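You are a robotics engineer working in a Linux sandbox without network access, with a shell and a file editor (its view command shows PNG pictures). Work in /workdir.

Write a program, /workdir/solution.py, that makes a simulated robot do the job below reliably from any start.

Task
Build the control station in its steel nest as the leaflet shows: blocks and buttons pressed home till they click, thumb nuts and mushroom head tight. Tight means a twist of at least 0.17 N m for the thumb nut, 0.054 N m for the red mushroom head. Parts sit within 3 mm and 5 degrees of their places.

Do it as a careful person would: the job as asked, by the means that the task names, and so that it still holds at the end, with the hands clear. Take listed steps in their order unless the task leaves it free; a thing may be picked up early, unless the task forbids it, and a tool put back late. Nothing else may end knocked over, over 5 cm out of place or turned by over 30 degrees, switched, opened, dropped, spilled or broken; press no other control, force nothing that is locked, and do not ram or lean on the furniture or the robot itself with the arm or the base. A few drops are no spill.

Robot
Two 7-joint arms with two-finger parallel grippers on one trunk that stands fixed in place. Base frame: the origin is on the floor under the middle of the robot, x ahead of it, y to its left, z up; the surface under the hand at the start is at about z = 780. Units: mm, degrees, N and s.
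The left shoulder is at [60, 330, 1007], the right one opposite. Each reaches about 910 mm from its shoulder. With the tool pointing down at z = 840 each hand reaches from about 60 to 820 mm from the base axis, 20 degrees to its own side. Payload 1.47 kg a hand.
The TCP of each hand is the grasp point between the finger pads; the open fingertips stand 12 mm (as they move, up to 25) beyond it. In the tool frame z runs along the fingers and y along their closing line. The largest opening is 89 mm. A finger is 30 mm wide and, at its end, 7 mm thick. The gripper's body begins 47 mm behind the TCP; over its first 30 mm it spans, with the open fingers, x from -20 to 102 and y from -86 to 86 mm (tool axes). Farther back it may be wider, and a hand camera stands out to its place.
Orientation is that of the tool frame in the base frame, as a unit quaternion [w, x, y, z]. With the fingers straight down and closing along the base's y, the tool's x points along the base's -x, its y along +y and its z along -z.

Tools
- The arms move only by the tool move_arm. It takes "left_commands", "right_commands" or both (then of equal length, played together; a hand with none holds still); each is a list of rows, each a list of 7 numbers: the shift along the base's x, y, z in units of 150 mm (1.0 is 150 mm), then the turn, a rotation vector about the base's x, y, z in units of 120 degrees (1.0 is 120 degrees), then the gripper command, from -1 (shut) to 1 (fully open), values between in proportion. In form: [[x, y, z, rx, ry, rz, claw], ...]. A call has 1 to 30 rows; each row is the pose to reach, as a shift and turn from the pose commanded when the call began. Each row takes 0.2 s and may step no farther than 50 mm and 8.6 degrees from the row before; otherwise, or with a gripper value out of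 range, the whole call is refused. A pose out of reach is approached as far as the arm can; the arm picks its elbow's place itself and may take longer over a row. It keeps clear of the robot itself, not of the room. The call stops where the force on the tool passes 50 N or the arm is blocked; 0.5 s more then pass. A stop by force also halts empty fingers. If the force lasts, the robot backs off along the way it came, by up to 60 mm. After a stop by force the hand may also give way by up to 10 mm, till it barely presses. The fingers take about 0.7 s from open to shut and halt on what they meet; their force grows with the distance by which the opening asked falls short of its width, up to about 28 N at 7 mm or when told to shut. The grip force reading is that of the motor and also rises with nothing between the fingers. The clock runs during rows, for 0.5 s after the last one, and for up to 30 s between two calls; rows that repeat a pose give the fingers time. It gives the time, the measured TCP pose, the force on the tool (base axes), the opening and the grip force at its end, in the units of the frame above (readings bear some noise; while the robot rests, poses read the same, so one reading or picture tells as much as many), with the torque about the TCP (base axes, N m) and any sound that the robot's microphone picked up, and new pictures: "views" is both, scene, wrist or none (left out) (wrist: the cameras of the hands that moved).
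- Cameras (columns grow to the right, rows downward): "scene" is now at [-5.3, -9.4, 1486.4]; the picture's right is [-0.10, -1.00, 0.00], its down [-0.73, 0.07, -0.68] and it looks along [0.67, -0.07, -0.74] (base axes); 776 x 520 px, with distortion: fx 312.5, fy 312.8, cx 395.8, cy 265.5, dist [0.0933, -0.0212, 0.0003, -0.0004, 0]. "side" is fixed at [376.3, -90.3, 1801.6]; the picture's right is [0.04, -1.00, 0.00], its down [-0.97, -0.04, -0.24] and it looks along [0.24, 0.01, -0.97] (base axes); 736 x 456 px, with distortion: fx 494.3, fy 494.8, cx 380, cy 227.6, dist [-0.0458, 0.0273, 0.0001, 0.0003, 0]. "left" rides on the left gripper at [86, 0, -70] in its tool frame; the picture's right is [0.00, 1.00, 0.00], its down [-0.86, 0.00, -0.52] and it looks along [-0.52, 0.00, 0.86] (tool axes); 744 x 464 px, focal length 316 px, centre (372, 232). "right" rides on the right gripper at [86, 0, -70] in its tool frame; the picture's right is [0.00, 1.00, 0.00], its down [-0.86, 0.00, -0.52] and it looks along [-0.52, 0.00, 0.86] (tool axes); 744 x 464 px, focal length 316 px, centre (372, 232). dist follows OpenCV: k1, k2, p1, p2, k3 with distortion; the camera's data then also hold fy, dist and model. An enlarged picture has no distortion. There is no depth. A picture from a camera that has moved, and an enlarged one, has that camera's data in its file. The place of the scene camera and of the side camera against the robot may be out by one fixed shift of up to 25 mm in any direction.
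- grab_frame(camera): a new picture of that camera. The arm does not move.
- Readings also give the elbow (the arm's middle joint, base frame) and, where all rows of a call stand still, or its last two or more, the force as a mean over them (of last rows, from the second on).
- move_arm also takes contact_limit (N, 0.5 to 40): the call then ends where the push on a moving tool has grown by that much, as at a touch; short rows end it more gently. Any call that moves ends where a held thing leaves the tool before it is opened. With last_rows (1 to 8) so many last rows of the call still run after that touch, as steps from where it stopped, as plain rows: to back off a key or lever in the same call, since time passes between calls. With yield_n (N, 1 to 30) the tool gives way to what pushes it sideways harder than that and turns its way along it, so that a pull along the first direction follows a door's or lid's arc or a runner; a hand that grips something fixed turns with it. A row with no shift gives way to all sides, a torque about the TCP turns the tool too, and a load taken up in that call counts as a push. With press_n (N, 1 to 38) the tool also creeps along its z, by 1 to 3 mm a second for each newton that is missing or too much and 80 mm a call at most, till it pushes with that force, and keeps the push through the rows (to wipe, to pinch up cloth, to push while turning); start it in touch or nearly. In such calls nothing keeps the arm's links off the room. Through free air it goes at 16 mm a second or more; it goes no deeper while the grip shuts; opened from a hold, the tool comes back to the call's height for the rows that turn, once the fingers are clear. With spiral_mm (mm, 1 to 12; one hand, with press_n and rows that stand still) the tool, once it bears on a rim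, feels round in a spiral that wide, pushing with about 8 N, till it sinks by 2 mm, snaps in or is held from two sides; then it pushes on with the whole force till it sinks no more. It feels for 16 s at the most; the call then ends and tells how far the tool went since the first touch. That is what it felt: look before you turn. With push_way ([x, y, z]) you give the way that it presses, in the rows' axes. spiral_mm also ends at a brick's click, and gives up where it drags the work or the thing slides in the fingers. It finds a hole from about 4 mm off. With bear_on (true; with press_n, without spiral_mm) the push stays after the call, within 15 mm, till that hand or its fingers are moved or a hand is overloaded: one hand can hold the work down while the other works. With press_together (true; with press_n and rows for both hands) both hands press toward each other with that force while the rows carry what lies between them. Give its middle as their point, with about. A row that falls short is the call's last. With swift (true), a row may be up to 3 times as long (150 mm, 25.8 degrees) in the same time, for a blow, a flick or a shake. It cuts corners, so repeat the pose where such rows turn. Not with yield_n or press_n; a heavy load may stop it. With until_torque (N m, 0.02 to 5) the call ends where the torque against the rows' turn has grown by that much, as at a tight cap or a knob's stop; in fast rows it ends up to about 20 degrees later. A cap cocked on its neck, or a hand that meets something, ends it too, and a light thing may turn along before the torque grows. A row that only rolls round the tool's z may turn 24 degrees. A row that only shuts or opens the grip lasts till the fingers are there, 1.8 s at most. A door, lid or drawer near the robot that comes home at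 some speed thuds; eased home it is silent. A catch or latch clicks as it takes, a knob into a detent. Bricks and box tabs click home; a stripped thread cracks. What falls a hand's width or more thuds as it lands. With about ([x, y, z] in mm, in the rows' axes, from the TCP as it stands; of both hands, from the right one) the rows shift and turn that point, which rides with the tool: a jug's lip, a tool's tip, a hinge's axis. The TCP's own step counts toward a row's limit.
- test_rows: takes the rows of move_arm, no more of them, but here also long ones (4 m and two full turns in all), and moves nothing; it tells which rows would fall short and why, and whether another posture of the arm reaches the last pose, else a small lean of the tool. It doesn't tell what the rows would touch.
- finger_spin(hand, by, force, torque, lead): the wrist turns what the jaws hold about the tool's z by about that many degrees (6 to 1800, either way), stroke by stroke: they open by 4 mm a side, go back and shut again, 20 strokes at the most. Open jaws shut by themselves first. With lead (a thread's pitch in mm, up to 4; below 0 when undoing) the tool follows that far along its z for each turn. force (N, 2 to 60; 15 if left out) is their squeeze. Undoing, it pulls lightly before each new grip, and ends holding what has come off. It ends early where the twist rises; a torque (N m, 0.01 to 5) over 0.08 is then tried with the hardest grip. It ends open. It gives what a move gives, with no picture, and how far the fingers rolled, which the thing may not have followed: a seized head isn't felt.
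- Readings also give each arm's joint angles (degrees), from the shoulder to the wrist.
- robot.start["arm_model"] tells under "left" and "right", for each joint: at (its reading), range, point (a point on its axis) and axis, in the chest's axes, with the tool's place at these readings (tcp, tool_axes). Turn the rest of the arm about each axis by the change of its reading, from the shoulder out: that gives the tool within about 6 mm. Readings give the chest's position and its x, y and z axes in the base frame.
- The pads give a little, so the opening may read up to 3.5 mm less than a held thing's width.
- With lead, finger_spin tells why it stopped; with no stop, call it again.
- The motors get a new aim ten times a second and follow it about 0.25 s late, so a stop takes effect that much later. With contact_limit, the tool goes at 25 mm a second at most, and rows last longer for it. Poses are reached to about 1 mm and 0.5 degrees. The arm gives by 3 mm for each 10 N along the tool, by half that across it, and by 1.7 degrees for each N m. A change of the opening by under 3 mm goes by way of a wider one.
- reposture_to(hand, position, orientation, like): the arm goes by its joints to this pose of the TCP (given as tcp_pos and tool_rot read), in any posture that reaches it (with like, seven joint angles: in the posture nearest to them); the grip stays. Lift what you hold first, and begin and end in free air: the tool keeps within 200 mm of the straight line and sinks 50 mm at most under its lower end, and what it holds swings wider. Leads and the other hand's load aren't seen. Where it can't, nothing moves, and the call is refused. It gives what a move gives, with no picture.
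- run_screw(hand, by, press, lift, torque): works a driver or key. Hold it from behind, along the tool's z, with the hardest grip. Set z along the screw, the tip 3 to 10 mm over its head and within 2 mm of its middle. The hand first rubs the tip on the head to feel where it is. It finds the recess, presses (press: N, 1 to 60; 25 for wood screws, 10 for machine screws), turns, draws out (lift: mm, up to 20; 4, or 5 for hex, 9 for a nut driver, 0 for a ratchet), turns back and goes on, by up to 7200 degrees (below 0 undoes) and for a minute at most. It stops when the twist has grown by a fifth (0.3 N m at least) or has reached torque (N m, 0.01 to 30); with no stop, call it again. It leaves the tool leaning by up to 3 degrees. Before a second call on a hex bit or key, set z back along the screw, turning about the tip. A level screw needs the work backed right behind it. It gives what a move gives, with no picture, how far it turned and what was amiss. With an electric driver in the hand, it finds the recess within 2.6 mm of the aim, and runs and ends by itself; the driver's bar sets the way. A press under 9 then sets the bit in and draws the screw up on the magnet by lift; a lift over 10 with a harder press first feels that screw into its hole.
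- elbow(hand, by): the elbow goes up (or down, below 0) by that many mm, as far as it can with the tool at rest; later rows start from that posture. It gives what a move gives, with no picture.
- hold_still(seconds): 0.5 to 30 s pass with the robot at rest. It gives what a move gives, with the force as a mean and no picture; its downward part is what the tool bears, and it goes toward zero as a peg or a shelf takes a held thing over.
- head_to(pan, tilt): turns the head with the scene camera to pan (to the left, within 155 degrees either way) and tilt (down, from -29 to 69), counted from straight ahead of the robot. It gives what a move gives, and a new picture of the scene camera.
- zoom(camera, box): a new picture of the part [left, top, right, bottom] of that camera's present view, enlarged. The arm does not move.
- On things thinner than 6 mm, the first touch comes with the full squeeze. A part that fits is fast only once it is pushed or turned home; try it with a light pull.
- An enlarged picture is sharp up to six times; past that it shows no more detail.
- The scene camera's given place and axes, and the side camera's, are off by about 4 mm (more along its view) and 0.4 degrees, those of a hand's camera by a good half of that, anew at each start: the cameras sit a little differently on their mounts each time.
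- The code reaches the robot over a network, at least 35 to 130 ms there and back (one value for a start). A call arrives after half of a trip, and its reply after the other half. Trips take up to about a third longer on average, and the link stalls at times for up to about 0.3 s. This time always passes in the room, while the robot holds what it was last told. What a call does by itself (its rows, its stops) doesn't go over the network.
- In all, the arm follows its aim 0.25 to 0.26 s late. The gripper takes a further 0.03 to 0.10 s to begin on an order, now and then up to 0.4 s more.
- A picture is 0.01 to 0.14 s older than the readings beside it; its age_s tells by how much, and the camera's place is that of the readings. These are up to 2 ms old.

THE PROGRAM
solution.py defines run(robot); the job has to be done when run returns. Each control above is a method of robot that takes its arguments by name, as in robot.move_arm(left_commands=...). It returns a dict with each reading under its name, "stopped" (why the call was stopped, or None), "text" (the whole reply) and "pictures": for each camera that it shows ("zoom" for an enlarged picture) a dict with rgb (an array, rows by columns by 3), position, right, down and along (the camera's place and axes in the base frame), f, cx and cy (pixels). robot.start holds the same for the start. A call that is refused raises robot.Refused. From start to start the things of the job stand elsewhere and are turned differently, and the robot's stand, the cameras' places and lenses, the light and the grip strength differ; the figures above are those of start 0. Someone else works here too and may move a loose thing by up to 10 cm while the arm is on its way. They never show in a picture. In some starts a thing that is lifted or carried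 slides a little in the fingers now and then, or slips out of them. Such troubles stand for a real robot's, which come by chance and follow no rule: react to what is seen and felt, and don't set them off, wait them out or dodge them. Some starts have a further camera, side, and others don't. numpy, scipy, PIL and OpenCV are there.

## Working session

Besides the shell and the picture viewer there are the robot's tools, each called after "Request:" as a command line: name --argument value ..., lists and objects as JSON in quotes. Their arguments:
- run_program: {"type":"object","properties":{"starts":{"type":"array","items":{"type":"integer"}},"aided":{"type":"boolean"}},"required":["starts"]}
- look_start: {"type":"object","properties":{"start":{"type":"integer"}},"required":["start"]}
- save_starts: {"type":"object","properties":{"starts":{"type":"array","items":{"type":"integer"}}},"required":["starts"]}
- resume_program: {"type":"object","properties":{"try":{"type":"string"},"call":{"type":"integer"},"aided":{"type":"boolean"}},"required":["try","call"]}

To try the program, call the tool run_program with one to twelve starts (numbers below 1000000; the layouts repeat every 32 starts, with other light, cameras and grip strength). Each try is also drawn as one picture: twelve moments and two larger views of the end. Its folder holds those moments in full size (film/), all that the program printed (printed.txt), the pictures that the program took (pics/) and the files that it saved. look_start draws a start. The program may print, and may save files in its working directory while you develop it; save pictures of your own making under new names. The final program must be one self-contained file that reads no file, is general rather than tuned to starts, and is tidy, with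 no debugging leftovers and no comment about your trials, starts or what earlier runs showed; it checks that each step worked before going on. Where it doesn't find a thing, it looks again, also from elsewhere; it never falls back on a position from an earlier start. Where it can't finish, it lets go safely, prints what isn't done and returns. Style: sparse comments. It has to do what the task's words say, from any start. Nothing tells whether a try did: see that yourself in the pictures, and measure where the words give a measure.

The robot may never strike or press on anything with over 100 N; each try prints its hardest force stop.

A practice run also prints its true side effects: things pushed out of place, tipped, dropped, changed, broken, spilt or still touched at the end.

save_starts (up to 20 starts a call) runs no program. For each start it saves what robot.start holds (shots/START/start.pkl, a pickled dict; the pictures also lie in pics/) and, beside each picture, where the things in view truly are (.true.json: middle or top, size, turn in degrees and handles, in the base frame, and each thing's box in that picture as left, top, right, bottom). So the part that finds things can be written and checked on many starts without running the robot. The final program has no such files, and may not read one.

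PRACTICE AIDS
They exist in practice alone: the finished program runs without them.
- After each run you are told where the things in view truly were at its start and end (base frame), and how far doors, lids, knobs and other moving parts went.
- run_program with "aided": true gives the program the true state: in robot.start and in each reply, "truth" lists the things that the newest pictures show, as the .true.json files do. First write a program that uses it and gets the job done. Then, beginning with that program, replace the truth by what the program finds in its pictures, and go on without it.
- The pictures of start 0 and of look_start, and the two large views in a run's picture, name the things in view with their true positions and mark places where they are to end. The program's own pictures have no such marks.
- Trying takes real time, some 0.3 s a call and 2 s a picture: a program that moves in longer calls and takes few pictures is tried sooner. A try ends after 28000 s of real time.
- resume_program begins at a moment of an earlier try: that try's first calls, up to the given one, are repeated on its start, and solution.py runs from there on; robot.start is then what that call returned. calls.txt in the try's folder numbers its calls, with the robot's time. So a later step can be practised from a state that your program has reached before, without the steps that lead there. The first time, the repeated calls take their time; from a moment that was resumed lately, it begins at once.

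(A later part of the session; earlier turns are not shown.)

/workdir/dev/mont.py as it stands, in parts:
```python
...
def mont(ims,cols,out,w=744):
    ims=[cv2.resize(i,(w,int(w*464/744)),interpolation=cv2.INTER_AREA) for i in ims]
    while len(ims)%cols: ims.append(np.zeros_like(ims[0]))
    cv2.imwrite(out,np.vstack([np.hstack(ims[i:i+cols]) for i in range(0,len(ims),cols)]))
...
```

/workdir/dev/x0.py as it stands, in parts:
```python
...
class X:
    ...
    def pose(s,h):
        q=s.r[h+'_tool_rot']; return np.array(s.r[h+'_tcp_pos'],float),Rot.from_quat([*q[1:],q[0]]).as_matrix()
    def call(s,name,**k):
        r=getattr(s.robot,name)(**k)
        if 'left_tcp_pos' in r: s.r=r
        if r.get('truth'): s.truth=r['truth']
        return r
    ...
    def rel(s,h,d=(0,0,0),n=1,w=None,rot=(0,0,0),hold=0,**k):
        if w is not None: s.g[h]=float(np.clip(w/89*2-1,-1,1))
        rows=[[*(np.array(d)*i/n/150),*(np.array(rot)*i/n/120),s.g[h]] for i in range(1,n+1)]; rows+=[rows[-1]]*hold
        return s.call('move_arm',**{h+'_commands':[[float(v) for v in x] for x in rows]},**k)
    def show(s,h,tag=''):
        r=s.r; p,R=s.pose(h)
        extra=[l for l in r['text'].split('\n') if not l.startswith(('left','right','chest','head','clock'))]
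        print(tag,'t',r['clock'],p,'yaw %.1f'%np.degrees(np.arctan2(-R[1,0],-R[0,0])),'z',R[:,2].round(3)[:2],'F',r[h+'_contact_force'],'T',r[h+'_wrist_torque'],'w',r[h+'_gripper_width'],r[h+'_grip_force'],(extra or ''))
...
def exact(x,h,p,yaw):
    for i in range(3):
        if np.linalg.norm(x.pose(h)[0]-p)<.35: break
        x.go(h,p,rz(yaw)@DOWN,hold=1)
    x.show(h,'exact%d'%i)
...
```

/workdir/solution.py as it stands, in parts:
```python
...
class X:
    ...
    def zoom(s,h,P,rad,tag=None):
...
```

Request:
resume_program --try "007_start15" --call 205 --aided true

```text
start 15: the program ran to its end; ended at 316 s after 9 calls; force stops 0; side effects: none; picture: runs/008_start15/film.png
truly, at the start (base frame, mm): steel nest middle [563.0, 80.0, 789.0], turned -90.0 degrees; station box middle [490.0, 365.0, 817.0], turned -90.0 degrees; cable gland middle [647.0, 246.0, 794.0], turned 1.0 degrees; cable gland middle [555.0, 240.0, 794.0], turned -1.0 degrees; station cover middle [580.0, 365.0, 795.0], turned -90.0 degrees; green contact block middle [448.0, 62.0, 797.0], turned -156.0 degrees; blue lamp block middle [503.0, -232.0, 801.0], turned -122.0 degrees; red contact block middle [475.0, -12.0, 797.0], turned -157.0 degrees; thumb nut middle [554.0, -151.0, 792.0], turned 67.0 degrees; thumb nut middle [662.0, 136.0, 788.0], turned -19.0 degrees; green run button middle [473.0, -147.0, 797.0], turned 50.0 degrees; blue pilot lens middle [730.0, -29.0, 794.0], turned 142.0 degrees; stop actuator middle [417.0, -80.0, 799.0], turned -79.0 degrees; red mushroom head middle [608.0, -230.0, 795.0], turned -174.0 degrees; housing tray middle [558.0, 365.0, 787.0], turned -90.0 degrees; blue wooden block middle [816.0, 279.0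, 937.0], turned -1.0 degrees
truly, at the end (base frame, mm): steel nest middle [563.0, 80.0, 789.0], turned -90.0 degrees; station box middle [563.0, 81.0, 823.0], turned -90.0 degrees; cable gland middle [563.0, -24.0, 810.0], turned -90.0 degrees; cable gland middle [563.0, 185.0, 810.0], turned 90.0 degrees; station cover middle [563.0, 80.0, 831.0], turned -90.0 degrees; green contact block middle [563.0, 123.0, 812.0], turned -90.0 degrees; blue lamp block middle [563.0, 81.0, 812.0], turned 90.0 degrees; red contact block middle [563.0, 39.0, 812.0], turned -90.0 degrees; thumb nut middle [554.0, -151.0, 792.0], turned 67.0 degrees; thumb nut middle [578.0, 157.0, 850.0], turned -113.0 degrees; green run button middle [473.0, -147.0, 797.0], turned 50.0 degrees; blue pilot lens middle [730.0, -29.0, 794.0], turned 142.0 degrees; stop actuator middle [417.0, -80.0, 799.0], turned -79.0 degrees; red mushroom head middle [608.0, -230.0, 795.0], turned -174.0 degrees; orange wooden block middle [446.0, -436.0, 802.0], turned -13.0 degrees; yellow wooden block middle [436.0, -506.0, 802.0], turned -2.0 degrees
 t 278.0 [576.  157.4 885. ] yaw 90.3 z [ 0.006 -0.008] F [-0.3, 0.4, 8.4] T [0.0, 0.13, 0.0] w 23.8 28.0 
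spin t 296.1 [570.5 156.9 882.4] yaw -149.7 z [-0.011 -0.005] F [-0.1, 0.2, 1.4] T [0.0, 0.0, -0.01] w 0.2 22.1 ['fingers rolled: 60.0', 'strokes: 1', 'stopped: the grip shut on nothing']
24.23354744911194 [61.5, 26.5, -48.9, 106.6, 23.9, 58.2, 32.7]
[('thumb nut', [554.0, -151.0, 792.0], 67.0, 0, [784.0, 800.0]), ('thumb nut', [578.0, 157.0, 850.0], -112.0, 0, [842.0, 858.0])]
spin t 311.4 [570.4 157.5 883.4] yaw -157.7 z [-0.01  0.  ] F [0.7, -0.1, -0.6] T [0.01, 0.01, -0.01] w 0.2 22.8 ['fingers rolled: 1.0', 'strokes: 1', 'stopped: the grip shut on nothing']
26.257983207702637 [59.9, 25.6, -46.9, 106.6, 22.2, 57.9, 25.9]
[('thumb nut', [554.0, -151.0, 792.0], 67.0, 0, [784.0, 800.0]), ('thumb nut', [578.0, 157.0, 850.0], -113.0, 0, [842.0, 858.0])]
spin t 313.5 [570.4 157.4 883.4] yaw -157.7 z [-0.01  0.  ] F [-0.1, 0.0, 0.7] T [0.01, 0.02, -0.02] w 0.2 23.1 ['fingers rolled: 0.0', 'strokes: 0', 'stopped: the jaws are shut, and hold nothing']
2.0493781566619873 [59.9, 25.6, -46.9, 106.6, 22.2, 57.9, 25.9]
[('thumb nut', [554.0, -151.0, 792.0], 67.0, 0, [784.0, 800.0]), ('thumb nut', [578.0, 157.0, 850.0], -113.0, 0, [842.0, 858.0])]
spin t 315.7 [570.4 157.4 883.4] yaw -157.7 z [-0.01  0.  ] F [0.7, 0.5, 0.2] T [0.01, 0.01, -0.02] w 0.2 22.1 ['fingers rolled: 0.0', 'strokes: 0', 'stopped: the jaws are shut, and hold nothing']
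2.140317678451538 [59.9, 25.6, -46.9, 106.6, 22.1, 57.9, 25.9]
[('thumb nut', [554.0, -151.0, 792.0], 67.0, 0, [784.0, 800.0]), ('thumb nut', [578.0, 157.0, 850.0], -113.0, 0, [842.0, 858.0])]
```

```bash
cd /workdir; tail -2 runs/008_start15/calls.txt
```

```text
213 315.7 s finger_spin
214 315.7 s grab_frame
```

```bash
cd /workdir/dev; cat > e6.py <<'E'
import time
def tr(x,h,n): print([(t['name'][:9],t['centre'],t['yaw'],t['tilt']) for t in x.robot.grab_frame(camera=h)['truth'] if n in t['name']])
def run(robot):
    x=X(robot); N=np.array([563.,80.5,789.]); h='left'
    x.g={'left':-1,'right':1}
    x.rel(h,(0,0,12)); x.show(h); tr(x,h,'nut');tr(x,h,'box')
    n=[t for t in robot.grab_frame(camera=h)['truth'] if 'nut' in t['name'] and t['centre'][2]>830][0]
    off=x.pose(h)[0]-n['centre']; 
    exact(x,h,np.array([563,160.5,897])+[off[0],off[1],0],90)
    x.rel(h,hold=10,press_n=4); x.show(h,'on')
    for i in range(5):
        t=time.time(); r=x.call('finger_spin',hand=h,by=480,lead=1.5,torque=.25); x.show(h,'spin'); print(time.time()-t,x.r['left_joint angles']); tr(x,h,'nut')
        if 'stopped' in r['text']: break
E
cat x0.py e6.py > ../solution.py
```

```text
(no output)
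```

Request:
resume_program --try "007_start15" --call 205 --aided true

```text
start 15: the program ran to its end; ended at 450 s after 18 calls; force stops 0; side effects: none; picture: runs/009_start15/film.png
truly, at the start (base frame, mm): steel nest middle [563.0, 80.0, 789.0], turned -90.0 degrees; station box middle [490.0, 365.0, 817.0], turned -90.0 degrees; cable gland middle [647.0, 246.0, 794.0], turned 1.0 degrees; cable gland middle [555.0, 240.0, 794.0], turned -1.0 degrees; station cover middle [580.0, 365.0, 795.0], turned -90.0 degrees; green contact block middle [448.0, 62.0, 797.0], turned -156.0 degrees; blue lamp block middle [503.0, -232.0, 801.0], turned -122.0 degrees; red contact block middle [475.0, -12.0, 797.0], turned -157.0 degrees; thumb nut middle [554.0, -151.0, 792.0], turned 67.0 degrees; thumb nut middle [662.0, 136.0, 788.0], turned -19.0 degrees; green run button middle [473.0, -147.0, 797.0], turned 50.0 degrees; blue pilot lens middle [730.0, -29.0, 794.0], turned 142.0 degrees; stop actuator middle [417.0, -80.0, 799.0], turned -79.0 degrees; red mushroom head middle [608.0, -230.0, 795.0], turned -174.0 degrees; housing tray middle [558.0, 365.0, 787.0], turned -90.0 degrees; blue wooden block middle [816.0, 279.0, 937.0], turned -1.0 degrees
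truly, at the end (base frame, mm): steel nest middle [563.0, 80.0, 789.0], turned -90.0 degrees; station box middle [563.0, 80.0, 823.0], turned -90.0 degrees; cable gland middle [564.0, -24.0, 810.0], turned -90.0 degrees; cable gland middle [563.0, 185.0, 810.0], turned 90.0 degrees; station cover middle [563.0, 80.0, 831.0], turned -90.0 degrees; green contact block middle [563.0, 122.0, 812.0], turned -90.0 degrees; blue lamp block middle [563.0, 80.0, 812.0], turned 90.0 degrees; red contact block middle [564.0, 38.0, 812.0], turned -90.0 degrees; thumb nut middle [554.0, -151.0, 792.0], turned 67.0 degrees; thumb nut middle [563.0, 160.0, 850.0], turned -45.0 degrees; green run button middle [473.0, -147.0, 797.0], turned 50.0 degrees; blue pilot lens middle [730.0, -29.0, 794.0], turned 142.0 degrees; stop actuator middle [417.0, -80.0, 799.0], turned -79.0 degrees; red mushroom head middle [608.0, -230.0, 795.0], turned -174.0 degrees; orange wooden block middle [446.0, -436.0, 802.0], turned -13.0 degrees; yellow wooden block middle [436.0, -506.0, 802.0], turned -2.0 degrees
 t 278.0 [573.  158.  888.1] yaw 90.3 z [ 0.001 -0.007] F [-0.3, 0.1, -0.6] T [0.0, -0.02, 0.03] w 23.8 27.9 
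[('thumb nut', [554.0, -151.0, 792.0], 67.0, 0), ('thumb nut', [573.0, 161.0, 862.0], -18.0, 5)]
[('station b', [563.0, 80.0, 823.0], -90.0, 0)]
exact2 t 281.2 [562.2 156.8 896.8] yaw 90.3 z [-0.001  0.001] F [0.0, -0.3, -0.1] T [-0.01, 0.0, -0.02] w 23.8 27.6 
on t 284.0 [562.6 157.2 882.3] yaw 90.3 z [0.004 0.001] F [-0.5, 0.3, 3.5] T [0.0, -0.14, 0.02] w 23.4 28.3 
spin t 320.8 [563.4 159.6 881.4] yaw 150.5 z [-0.004 -0.001] F [-0.6, -0.7, 0.8] T [0.02, 0.01, 0.02] w 36.1 0.0 ['fingers rolled: 480.0', 'strokes: 4']
54.52631139755249 [33.3, 17.6, -16.0, 109.7, 6.1, 53.7, -15.1]
[('thumb nut', [554.0, -151.0, 792.0], 67.0, 0), ('thumb nut', [563.0, 159.0, 855.0], -138.0, 0)]
spin t 350.0 [563.8 159.  880.7] yaw 30.3 z [-0.012 -0.008] F [-0.4, -0.8, 0.3] T [0.0, 0.01, -0.01] w 37.2 0.0 ['fingers rolled: 480.0', 'strokes: 4']
44.8965904712677 [5.2, 17.9, 14.5, 109.3, -4.7, 54.0, -127.9]
[('thumb nut', [554.0, -151.0, 792.0], 67.0, 0), ('thumb nut', [563.0, 160.0, 853.0], 102.0, 0)]
spin t 386.6 [564.3 160.1 880. ] yaw 90.4 z [-0.018 -0.004] F [-0.5, 0.4, -0.2] T [0.0, 0.03, 0.02] w 37.2 0.0 ['fingers rolled: 480.0', 'strokes: 4']
57.10314416885376 [7.0, 18.1, 12.5, 108.9, -4.1, 54.4, -68.3]
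[('thumb nut', [554.0, -151.0, 792.0], 67.0, 0), ('thumb nut', [564.0, 160.0, 852.0], -18.0, 0)]
spin t 424.4 [564.1 160.6 878.5] yaw 150.0 z [-0.018 -0.014] F [-0.9, -0.3, 0.2] T [0.0, 0.01, -0.02] w 36.1 0.0 ['fingers rolled: 480.0', 'strokes: 5']
73.5109555721283 [11.3, 17.7, 7.5, 109.4, -1.5, 53.8, -10.6]
[('thumb nut', [554.0, -151.0, 792.0], 67.0, 0), ('thumb nut', [563.0, 160.0, 851.0], -138.0, 0)]
spin t 449.8 [563.8 161.5 878.4] yaw 121.9 z [-0.025 -0.025] F [0.1, 0.4, 0.7] T [0.02, -0.02, -0.01] w 36.6 0.0 ['fingers rolled: 256.0', 'strokes: 4', 'stopped: the twist at the wrist rose to the torque asked for']
46.383336544036865 [6.8, 18.0, 12.1, 109.3, -2.4, 54.0, -38.5]
[('thumb nut', [554.0, -151.0, 792.0], 67.0, 0), ('thumb nut', [563.0, 160.0, 850.0], -45.0, 0)]
```

```bash
cd /workdir; tail -2 runs/009_start15/calls.txt
```

```text
222 449.8 s finger_spin
223 449.9 s grab_frame
```

```bash
cd /workdir/dev; cat > a_base.py <<'E'
"""Builds the control station in its nest, guided by the two hand cameras."""
from itertools import product

import cv2
import numpy as np
from scipy import ndimage
from scipy.spatial.transform import Rotation

UP = np.array([0.0, 0.0, 1.0])
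TOOL_DOWN = np.diag([-1.0, 1.0, -1.0])


def vec(*values):
    return np.array(values, float)


def unit(v):
    return v / np.maximum(np.linalg.norm(v, axis=-1, keepdims=True), 1e-9)


def rot(rotvec):
    return Rotation.from_rotvec(rotvec, degrees=True).as_matrix()


def rotvec_of(R):
    return Rotation.from_matrix(R).as_rotvec(degrees=True)


def about_z(angle):
    return rot([0, 0, angle])


def wrap(angle, period=360):
    return (angle + period / 2) % period - period / 2


def bearing(v):
    return np.degrees(np.arctan2(v[1], v[0]))


def angle_between(a, b):
    return np.degrees(np.arccos(np.clip(a @ b, -1, 1)))


class Pose:
    def __init__(self, p=(0, 0, 0), R=np.eye(3)):
        self.p, self.R = np.array(p, float), R

    def __matmul__(self, other):
        return Pose(self(other.p), self.R @ other.R)

    def __call__(self, points):
        return np.asarray(points, float) @ self.R.T + self.p

    def inverse(self):
        return Pose(-self.R.T @ self.p, self.R.T)

    def shifted(self, by):
        return Pose(self.p + by, self.R)

    def raised(self, by):
        return self.shifted(by * UP)

    def at_height(self, z):
        return self.raised(z - self.p[2])

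    @property
    def yaw(self):
        return bearing(self.R[:, 0])

    @property
    def tilt(self):
        return angle_between(self.R[:, 2], UP)


def upright(p, yaw=0):
    return Pose(p, about_z(yaw))


def tool_pose(p, yaw, lean=0):
    """Fingers down; the hand camera looks toward yaw, and lean swings the fingers its way."""
    return Pose(p, about_z(yaw) @ TOOL_DOWN @ rot([0, lean, 0]))


def tool_yaw(pose):
    return bearing(pose.R[:, 1]) - 90


class Trouble(Exception):
    pass
E
cat > c_arm.py <<'E'


# ---------------------------------------------------------------- arms

FULL_OPENING = 89.0
WRIST_REACH, WRIST_BEHIND, WRIST_ASIDE = 638, 247, 76
CAMERA = Pose([86, 0, -70], np.array([[0, -0.8562, -0.5167], [1, 0, 0], [0, -0.5167, 0.8562]]))
FOCAL, PICTURE = 316.2, vec(744, 464)


def tip_reach(opening):
    return np.interp(opening, [0, 20, 29, 40, 56, 72, 89], [25, 25.4, 25.1, 24.3, 22, 18.3, 12.2])


class Arm:
    def __init__(self, robot, name):
        self.robot, self.name = robot, name
        self.side = 1 if name == "left" else -1
        start = robot.start
        self.shoulder = vec(*start["chest position"]) + start["arm_model"][name]["point"][0] if "arm_model" in start else vec(60, 330 * self.side, 1007)
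        self.mount = Pose()
        self.aim, self.trust = None, 0
        self.read(start)
        self.claw = self.width if self.width > 1 else 0

    def read(self, reply, aim=None):
        """Takes in the readings, and averages them into an estimate of the commanded pose."""
        w, x, y, z = reply[self.name + "_tool_rot"]
        self.pose = Pose(reply[self.name + "_tcp_pos"], Rotation.from_quat([x, y, z, w]).as_matrix())
        self.force = vec(*reply[self.name + "_contact_force"])
        self.torque = vec(*reply[self.name + "_wrist_torque"])
        self.width = reply[self.name + "_gripper_width"]
        self.joints = reply[self.name + "_joint angles"]
        self.stopped, self.text = reply["stopped"], reply["text"]
        if aim is None or self.stopped or not self.is_at(aim, 3, 1.5):
            self.aim, self.trust = self.pose, 1
            return
        self.trust = min(self.trust + 1, 4)
        turn = rot(rotvec_of(self.pose.R @ aim.R.T) / self.trust)
        self.aim = Pose(aim.p + (self.pose.p - aim.p) / self.trust, turn @ aim.R)

    def is_at(self, pose, mm, degrees):
        return (np.linalg.norm(self.pose.p - pose.p) < mm
                and np.linalg.norm(rotvec_of(self.pose.R @ pose.R.T)) < degrees)

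    def posture(self, pose):
        """Distance from shoulder to wrist, and the wrist's twist, with the elbow up."""
        z = pose.R[:, 2]
        out = pose.p - WRIST_BEHIND * z - self.shoulder
        forearm = unit(out) - 0.9 * UP * np.sqrt(max(0, 1 - (np.linalg.norm(out) / 725) ** 2))
        aside = unit(forearm - (forearm @ z) * z)
        twist = np.degrees(np.arctan2(aside @ pose.R[:, 1], aside @ pose.R[:, 0]))
        return np.linalg.norm(out - WRIST_ASIDE * aside), twist

    def reaches(self, pose, margin=0):
        stretch, twist = self.posture(pose)
        return 200 < stretch < WRIST_REACH - margin and abs(twist) < 160

    def unwound_yaw(self, pose, twist):
        nominal = twist + 180 + bearing(pose.p - self.shoulder)
        return nominal + wrap(tool_yaw(pose) - nominal)

    def path(self, goals, step, turn):
        pose, poses = self.aim, []
        yaw = self.unwound_yaw(pose, self.side * self.joints[6])
        for goal in goals:
            small = np.linalg.norm(rotvec_of(goal.R @ pose.R.T)) < 20
            swing = (wrap(tool_yaw(goal) - yaw) if small
                     else self.unwound_yaw(goal, self.posture(goal)[1]) - yaw)
            tilt = rotvec_of(about_z(-swing) @ goal.R @ pose.R.T)
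            count = int(1 + max(np.linalg.norm(goal.p - pose.p) / step,
                                np.hypot(swing, np.linalg.norm(tilt)) / turn))
            for t in np.arange(1, count + 1) / count:
                poses.append(Pose(pose.p + t * (goal.p - pose.p), about_z(t * swing) @ rot(t * tilt) @ pose.R))
            pose, yaw = goal, yaw + swing
        return poses

    def play(self, poses, **options):
        """Runs the poses as rows; False if the robot stopped on the way."""
        while poses:
            rows = []
            for pose in poses[:30]:
                turn = rotvec_of(pose.R @ self.aim.R.T)
                if np.linalg.norm(turn) > 150 and rows:
                    break
                claw = np.clip(2 * self.claw / FULL_OPENING - 1, -1, 1)
                rows.append([float(v) for v in (*(pose.p - self.aim.p) / 150, *turn / 120, claw)])
            reply = self.robot.move_arm(**{self.name + "_commands": rows}, **options)
            self.read(reply, None if "press_n" in options else poses[len(rows) - 1])
            if self.stopped:
                return False
            poses = poses[len(rows):]
        return True

    def move(self, *goals, opening=None, step=45, turn=8, rest=0, **options):
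        if opening is not None:
            self.claw = opening
        poses = self.path(goals, step, turn)
        return self.play(poses + poses[-1:] * rest, **options)

    def grip(self, opening):
        self.claw = opening
        return self.play([self.aim])

    def call(self, control, **arguments):
        self.read(getattr(self.robot, control)(**arguments))

    def set_posture(self, pose):
        x, y, z, w = Rotation.from_matrix(pose.R).as_quat()
        like = [self.side * bearing(pose.p - self.shoulder) * -1, 0, 0, 110, 0, 65, self.side * self.posture(pose)[1]]
        self.call("reposture_to", hand=self.name, position=pose.p.tolist(),
                  orientation=[float(v) for v in (w, x, y, z)], like=[float(v) for v in like])

    def picture(self, box):
        for _ in range(4):
            picture = self.robot.zoom(camera=self.name, box=[int(round(v)) for v in box])["pictures"]["zoom"]
            if np.linalg.norm(picture["position"] - self.pose(CAMERA.p)) < 0.6:
                break
            self.play([self.aim])
        return picture

    def frame(self, points, margin=12):
        """The part of the hand camera's view that holds these points."""
        local = (self.pose @ CAMERA).inverse()(points)
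        pixels = PICTURE / 2 + FOCAL * local[:, :2] / np.maximum(local[:, 2:], 20)
        low, high = np.clip(pixels.min(0) - margin, 0, PICTURE), np.clip(pixels.max(0) + margin, 0, PICTURE)
        half = PICTURE / 2 * np.clip(((high - low) / PICTURE).max(), 1 / 5, 1)
        middle = np.clip((low + high) / 2, half, PICTURE - half)
        return [*(middle - half), *(middle + half)]
E
cat > e7.py <<'E'
import pickle,time
def run(robot):
    t0=time.time()
    arms=[Arm(robot,n) for n in('left','right')]; T=robot.start['truth']; log=[]; seen={}
    def snap(a,box,tag):
        r=robot.zoom(camera=a.name,box=[int(round(v)) for v in box]); p=r['pictures']['zoom']
        for t in r['truth']: seen[t['name'],tuple(t['centre'])]=t
        log.append(dict(p,tag=tag,hand=a.name,tcp=a.pose.p,R=a.pose.R,w=a.width,joints=a.joints))
        return np.linalg.norm(p['position']-a.pose(CAMERA.p))
    for a in arms:
        a.claw=89; a.set_posture(tool_pose([330,a.side*430,1090],-90*a.side)); print(a.name,a.joints,a.posture(a.pose),a.width)
    for a in arms:
        s=a.side; e=[]
        for y,yaw,xs in((480,-90,(530,590)),(300,-90,(590,530)),(130,-90,(510,570)),(150,90,(570,510)),(350,90,(530,590))):
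            for x in xs:
                g=tool_pose([x,s*y,1100],s*yaw); a.move(g,opening=89,turn=16,step=60,swift=True,rest=1); e.append((snap(a,[140,0,604,289],'survey').round(1),np.linalg.norm(a.pose.p-g.p).round(1)))
            print(a.joints,np.round(a.posture(a.pose)))
        print(np.array(e).T.tolist())
        a.move(tool_pose([380,s*250,900],s*90),rest=1)
        for w in(89,56,24):
            a.grip(w); snap(a,a.frame(a.pose([[x,y*(w/2+14),z] for x in(-15,15) for y in(-1,1) for z in(-22,26)]),5),'finger')
        a.claw=89
        name='station cover' if s==1 else 'blue lamp block'
        c=np.array([t for t in seen.values() if t['name']==name][0]['centre'])
        for yaw,h,dx in((60,95,0),(130,130,0),(230,95,20),(300,130,0),(300,80,-25)):
            g=tool_pose(c+[0,0,h],yaw); g=g.shifted(g.R[:,1]*dx)
            if not a.reaches(g): continue
            a.move(g,turn=16,swift=True,rest=1); r=60 if s==1 else 25
            snap(a,a.frame(c+np.array([[x,y,0] for x in(-r,r) for y in(-r,r)]),5),'cal')
        a.move(a.aim.at_height(1050),tool_pose([330,s*430,1090],-90*s),turn=16,swift=True)
    pickle.dump((log,list(seen.values())),open('log.pkl','wb')); print('real',time.time()-t0)
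E
cat a_base.py c_arm.py e7.py > ../solution.py
```

```text
(no output)
```

Request:
run_program --starts '[3]' --aided true

```text
start 3: the program ran to its end; ended at 89 s after 82 calls; force stops 0; side effects: none; picture: runs/010_start3/film.png
truly, at the start (base frame, mm): steel nest middle [575.0, 133.0, 789.0], turned -94.0 degrees; station box middle [518.0, 435.0, 817.0], turned 104.0 degrees; cable gland middle [640.0, 301.0, 794.0], turned -163.0 degrees; cable gland middle [413.0, 425.0, 790.0], turned -149.0 degrees; station cover middle [719.0, 202.0, 791.0], turned 92.0 degrees; green contact block middle [516.0, -45.0, 801.0], turned -164.0 degrees; blue lamp block middle [464.0, -263.0, 801.0], turned 64.0 degrees; red contact block middle [478.0, 47.0, 797.0], turned 141.0 degrees; thumb nut middle [447.0, 191.0, 788.0], turned 16.0 degrees; thumb nut middle [732.0, -105.0, 788.0], turned 164.0 degrees; green run button middle [661.0, -107.0, 797.0], turned -18.0 degrees; blue pilot lens middle [715.0, -6.0, 794.0], turned 30.0 degrees; stop actuator middle [608.0, -176.0, 803.0], turned 167.0 degrees; red mushroom head middle [494.0, -168.0, 795.0], turned -166.0 degrees; button tray middle [558.0, -155.0, 787.0], turned -90.0 degrees; housing tray middle [558.0, 415.0, 787.0], turned -90.0 degrees
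truly, at the end (base frame, mm): steel nest middle [575.0, 133.0, 789.0], turned -94.0 degrees; station box middle [518.0, 435.0, 817.0], turned 104.0 degrees; cable gland middle [640.0, 301.0, 794.0], turned -163.0 degrees; cable gland middle [413.0, 425.0, 790.0], turned -149.0 degrees; station cover middle [719.0, 202.0, 791.0], turned 92.0 degrees; green contact block middle [516.0, -45.0, 801.0], turned -164.0 degrees; blue lamp block middle [464.0, -263.0, 801.0], turned 64.0 degrees; red contact block middle [478.0, 47.0, 797.0], turned 141.0 degrees; thumb nut middle [447.0, 191.0, 788.0], turned 16.0 degrees; thumb nut middle [732.0, -105.0, 788.0], turned 164.0 degrees; green run button middle [661.0, -107.0, 797.0], turned -18.0 degrees; blue pilot lens middle [715.0, -6.0, 794.0], turned 30.0 degrees; stop actuator middle [608.0, -176.0, 803.0], turned 167.0 degrees; red mushroom head middle [494.0, -168.0, 795.0], turned -166.0 degrees; yellow wooden block middle [440.0, -454.0, 802.0], turned -3.0 degrees; orange wooden block middle [451.0, -385.0, 802.0], turned -14.0 degrees
left [-21.2, -36.7, 0.5, 129.1, 0.4, 87.7, 69.3] (np.float64(392.4020492352053), np.float64(69.58955482890634)) 88.8
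right [-19.8, -37.0, -0.3, 129.3, -0.3, 87.5, 69.8] (np.float64(391.5143653657735), np.float64(-69.68050063919611)) 88.7
[-18.5, 15.6, 3.3, 75.6, -0.8, 88.6, 74.7] [582.  74.]
[-5.8, -1.2, 9.5, 96.2, 0.2, 84.7, 93.7] [521.  94.]
[6.2, 16.1, 19.0, 75.6, -5.2, 88.9, 114.5] [582. 111.]
[-17.0, 1.8, 39.4, 93.7, -1.2, 84.8, -67.4] [529. -68.]
[-24.3, 12.1, 25.9, 81.5, -5.5, 87.7, -88.6] [566. -92.]
[[1.0, 0.3, 0.1, 0.3, 0.4, 0.3, 1.0, 0.9, 0.6, 0.9], [1.9, 1.2, 1.4, 2.3, 3.1, 1.9, 1.4, 2.5, 1.6, 2.0]]
[-17.4, 16.2, 2.0, 74.5, -0.3, 89.3, 74.6] [585. -74.]
[-4.6, -1.3, 8.0, 96.6, 0.4, 84.4, 93.5] [521. -94.]
[7.1, 15.9, 17.8, 76.2, -4.7, 88.9, 114.4] [ 581. -111.]
[-15.7, 2.3, 38.4, 92.9, -1.3, 85.4, -67.2] [532.  68.]
[-23.3, 12.4, 25.0, 80.8, -5.2, 88.1, -88.6] [568.  92.]
[[2.1, 2.1, 2.6, 2.4, 2.4, 3.6, 2.3, 2.6, 2.3, 2.2], [1.2, 1.2, 1.5, 0.1, 1.6, 3.3, 1.9, 0.5, 1.8, 0.9]]
real 189.59150052070618
```

```bash
cd /workdir/dev; cat > v1.py <<'E'
import pickle,sys,cv2,numpy as np,mont
np.set_printoptions(precision=2,suppress=True,linewidth=200)
log,T=pickle.load(open(sys.argv[1]+'/log.pkl','rb'))
for h in('left','right'):
    print(np.array([p['R'].T@(p['position']-p['tcp']) for p in log if p['hand']==h]).T)
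ims=[p['rgb'][...,::-1].copy() for p in log if p['tag']=='survey'][::2]+[p['rgb'][...,::-1].copy() for p in log if p['tag']=='finger'][:2]
mont.mont(ims,3,'/tmp/m.png',600)
E
python3 v1.py ../runs/010_start3
```

```text
[[ 86.2   86.    86.1   86.3   86.4   86.1   85.1   85.4   85.7   85.1   85.1   85.    85.    85.4   85.41  86.14  85.78  86.19]
 [ -0.42   0.32  -0.08  -0.     0.05  -0.25   0.28   0.22   0.5   -0.     0.3    0.3    0.2    0.42  -0.36  -0.06   0.34  -0.06]
 [-70.92 -70.1  -70.   -69.9  -69.83 -69.9  -70.3  -70.6  -70.26 -70.16 -70.08 -69.98 -69.98 -69.82 -69.82 -69.77 -70.12 -69.92]]
[[ 84.4   84.    84.3   84.    84.3   84.    87.4   87.3   87.4   87.    87.4   87.4   87.4   84.63  84.23  86.86  87.35  87.08]
 [  0.76   0.16   0.36   0.46   0.54   0.81  -0.3   -0.5   -0.4   -0.46  -0.3   -0.2   -0.2    1.05  -0.54  -1.04   0.31   0.58]
 [-71.22 -70.76 -71.96 -71.18 -71.58 -72.9  -71.75 -72.2  -71.8  -71.9  -71.6  -71.6  -71.6  -71.75 -71.82 -71.91 -71.91 -71.81]]
```

View /tmp/m.png

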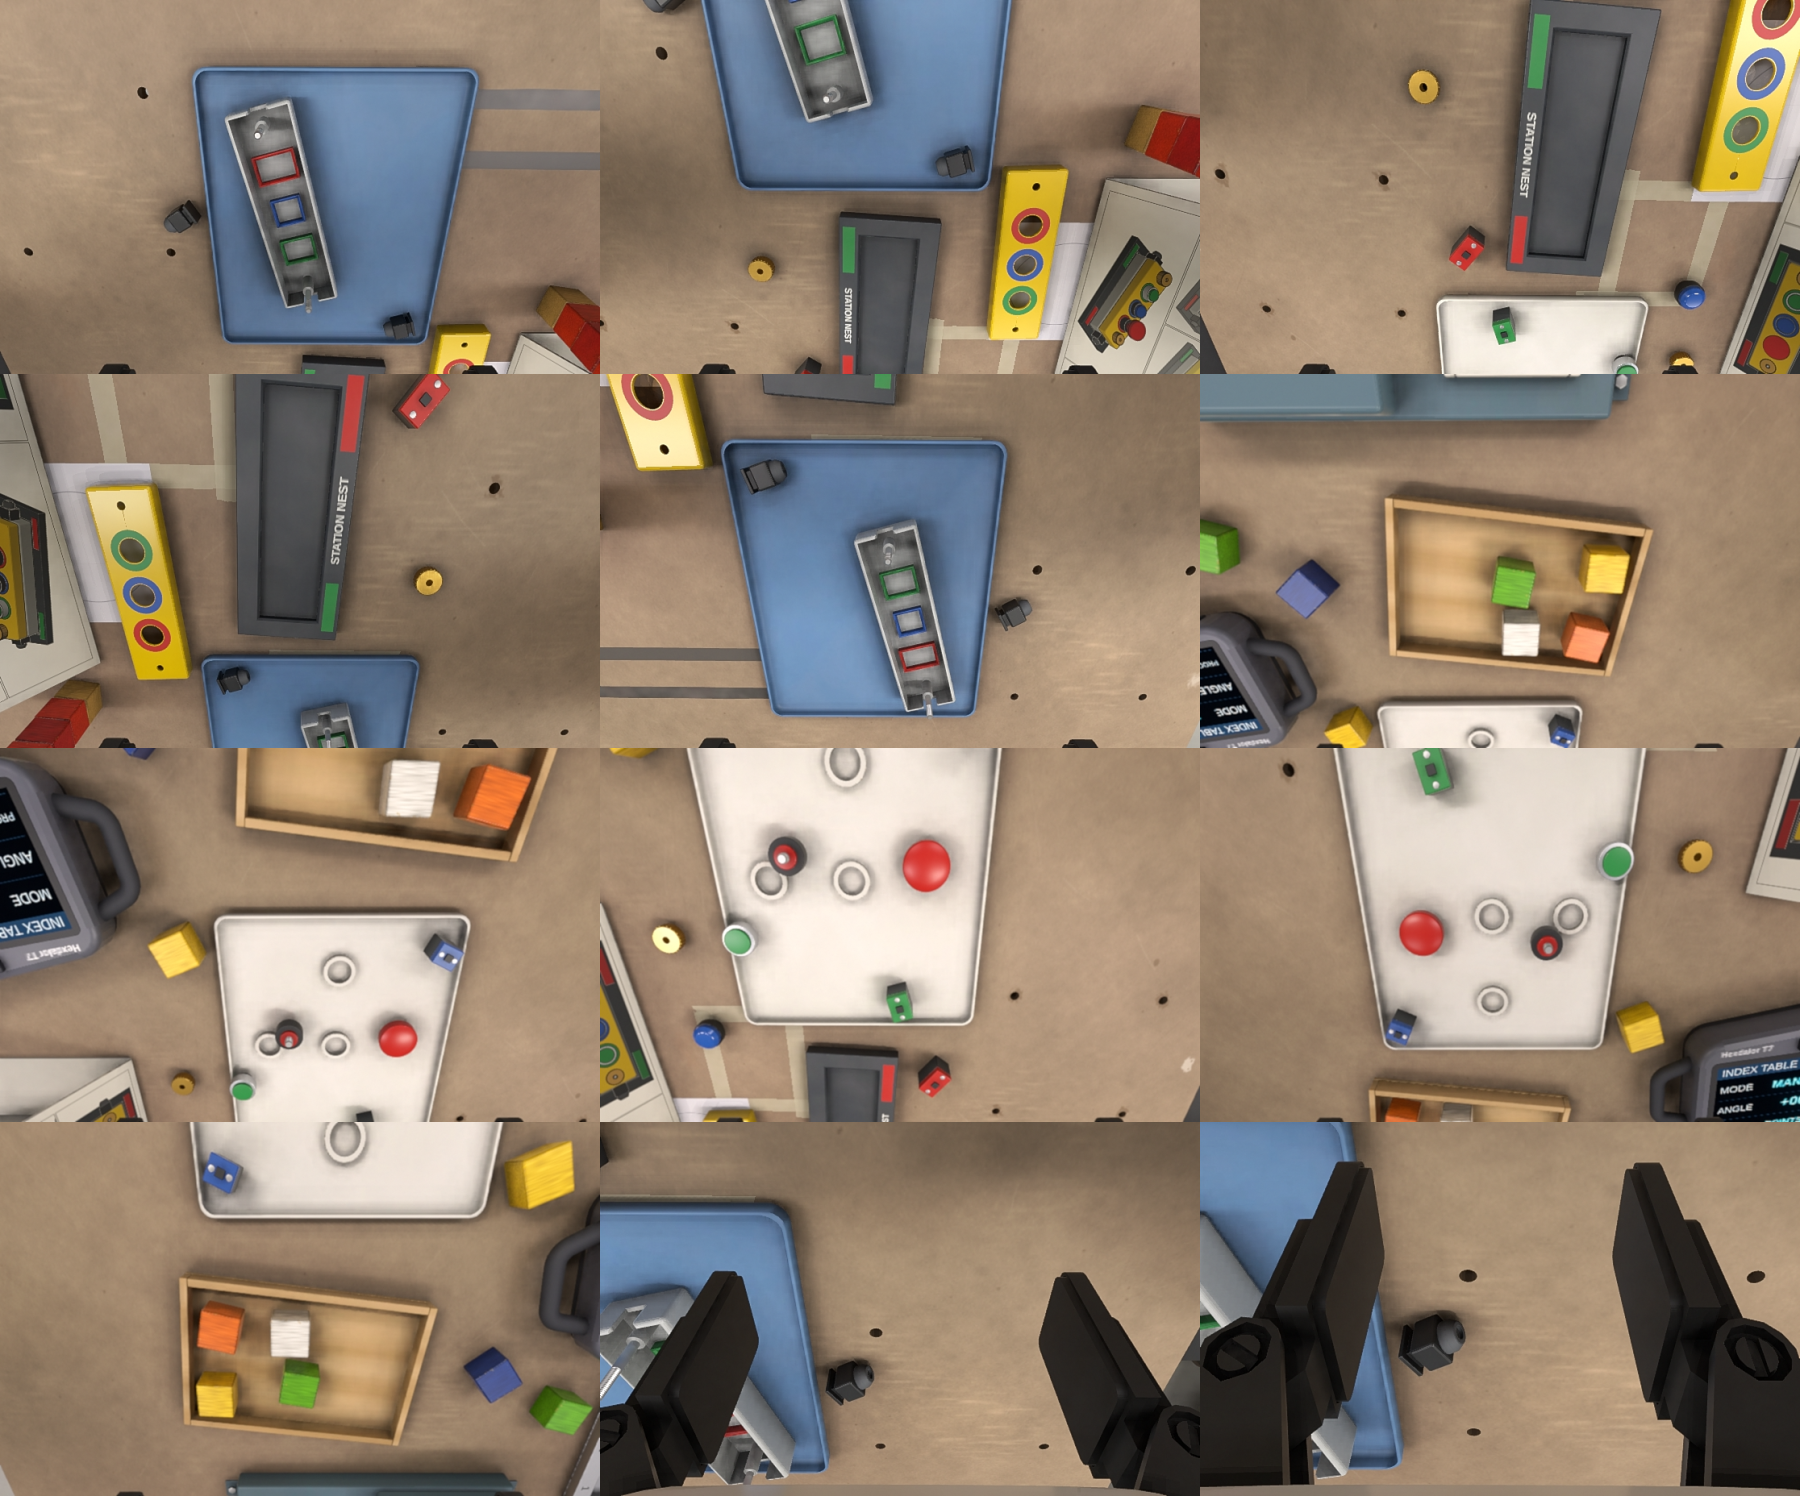

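```bash
cd /workdir/dev; cat > /tmp/a.py <<'E'
import sys; sys.path.insert(0,'/workdir/dev')
exec(open('/workdir/dev/a_base.py').read()); exec(open('/workdir/dev/c_arm.py').read())
import pickle,glob
np.set_printoptions(precision=2,suppress=True,linewidth=200)
for s in range(0,16,2):
    st=pickle.load(open(f'/workdir/shots/{s}/start.pkl','rb')); o=[]
    for h in('left','right'):
        w,x,y,z=st[h+'_tool_rot']; P=Pose(st[h+'_tcp_pos'],Rotation.from_quat([x,y,z,w]).as_matrix()); p=st['pictures'][h]
        A=np.array([p['right'],p['down'],p['along']]).T
        o+=[p['position']-P(CAMERA.p),rotvec_of(A@(P.R@CAMERA.R).T), np.array(st['arm_model'][h]['tcp'])+st['chest position']-P.p]
    print(s,*o)
log,T=pickle.load(open('/workdir/runs/010_start3/log.pkl','rb'))
for p in log:
    if p['hand']=='right':
        P=Pose(p['tcp'],p['R']); A=np.array([p['right'],p['down'],p['along']]).T
        print(p['tcp'],round(tool_yaw(P)),p['position']-P(CAMERA.p),rotvec_of(A@(P.R@CAMERA.R).T))
E
python3 /tmp/a.py
```

```text
0 [ 0.6 -0.2 -0.1] [-0.05 -0.   -0.05] [-0.3 -0.2  0. ] [ 1.9 -0.2  1.6] [-0.06 -0.02 -0.06] [-0.2  0.  -0.1]
2 [ 0.1 -0.3 -0.4] [-0.04 -0.05  0.06] [ 0.  -0.1  0.1] [ 1.4 -0.6  2. ] [-0.02 -0.07  0.08] [-0.2  0.2  0. ]
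4 [ 0.1 -0.3  0. ] [-0.05 -0.01 -0.05] [-0.1 -0.1 -0.1] [-1.4 -0.9  1.8] [-0.06 -0.04 -0.08] [-0.1 -0.1  0. ]
6 [ 0.7 -0.1  0.2] [-0.01 -0.03 -0.06] [ 0.1  0.2 -0.1] [ 1.4 -0.3  1.3] [-0.01 -0.04 -0.04] [ 0.1  0.1 -0.2]
8 [ 0.3 -0.3  0.2] [ 0.03 -0.11  0.02] [ 0.   0.  -0.2] [-0.2 -0.9  1.4] [ 0.02 -0.09  0.01] [-0.1  0.2 -0.1]
10 [ 0.  -0.3 -0.3] [-0.    0.01  0.01] [0.  0.1 0. ] [-0.4 -1.   1.2] [-0.01  0.03  0.01] [-0.1  0.1  0.1]
12 [0.7 0.2 0.2] [ 0.08  0.07 -0.03] [ 0.1  0.  -0.2] [1.6 0.  1.3] [ 0.07  0.03 -0.03] [ 0.1  0.  -0.2]
14 [0.7 0.  0.1] [-0.08 -0.02  0.02] [0.  0.1 0.2] [ 2.  -0.2  2. ] [-0.07  0.02  0.05] [0.1 0.1 0.4]
[ 530.3 -480.2 1101.1] 90 [-0.75  1.6   1.22] [ 0.01 -0.02  0.01]
[ 591.1 -479.6 1100.3] 90 [-0.16  2.    0.77] [-0.01  0.02  0.07]
[ 590.7 -298.9 1100.8] 90 [-0.36  1.7   1.97] [-0.04 -0.11  0.05]
[ 530.  -299.9 1100. ] 90 [-0.46  1.99  1.19] [-0.08 -0.02  0.04]
[ 510.2 -128.8 1099. ] -270 [-0.54  1.7   1.58] [-0.   -0.1   0.02]
[ 569.9 -130.5 1096.7] 90 [-0.8  2.   2.9] [-0.05 -0.18  0.09]
[ 570.1 -150.6 1101.8] -90 [-0.3   1.4   1.76] [-0.14 -0.06  0.02]
[ 509.9 -150.4 1100.3] -90 [-0.5  1.3  2.2] [-0.07 -0.06  0.17]
[ 529.1 -350.1 1101.6] -90 [-0.4  1.4  1.8] [-0.08 -0.01  0.12]
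[ 589.7 -349.2 1100.3] -90 [-0.45  1.    1.9 ] [-0.1  -0.01 -0.01]
[ 380.2 -251.   900.8] -90 [-0.3  1.4  1.6] [-0.1  -0.02  0.13]
[ 380.2 -251.   900.9] -90 [-0.2  1.4  1.6] [-0.1  -0.02  0.13]
[ 380.2 -251.   900.9] -90 [-0.2  1.4  1.6] [-0.1  -0.02  0.13]
[ 464.8 -262.8  895.8] 60 [-0.22  1.71  1.75] [-0.04 -0.03  0.07]
[ 464.1 -262.9  931.1] -230 [-0.73  1.7   1.82] [ 0.01 -0.05  0.01]
[ 479.9 -275.7  895.6] -130 [-0.25  1.32  1.91] [-0.16 -0.03 -0.02]
[ 463.7 -263.2  931.1] -60 [-0.42  1.33  1.91] [-0.05 -0.07  0.06]
[ 442.2 -275.8  880.7] -60 [-0.04  1.22  1.81] [-0.06  0.01  0.05]
```

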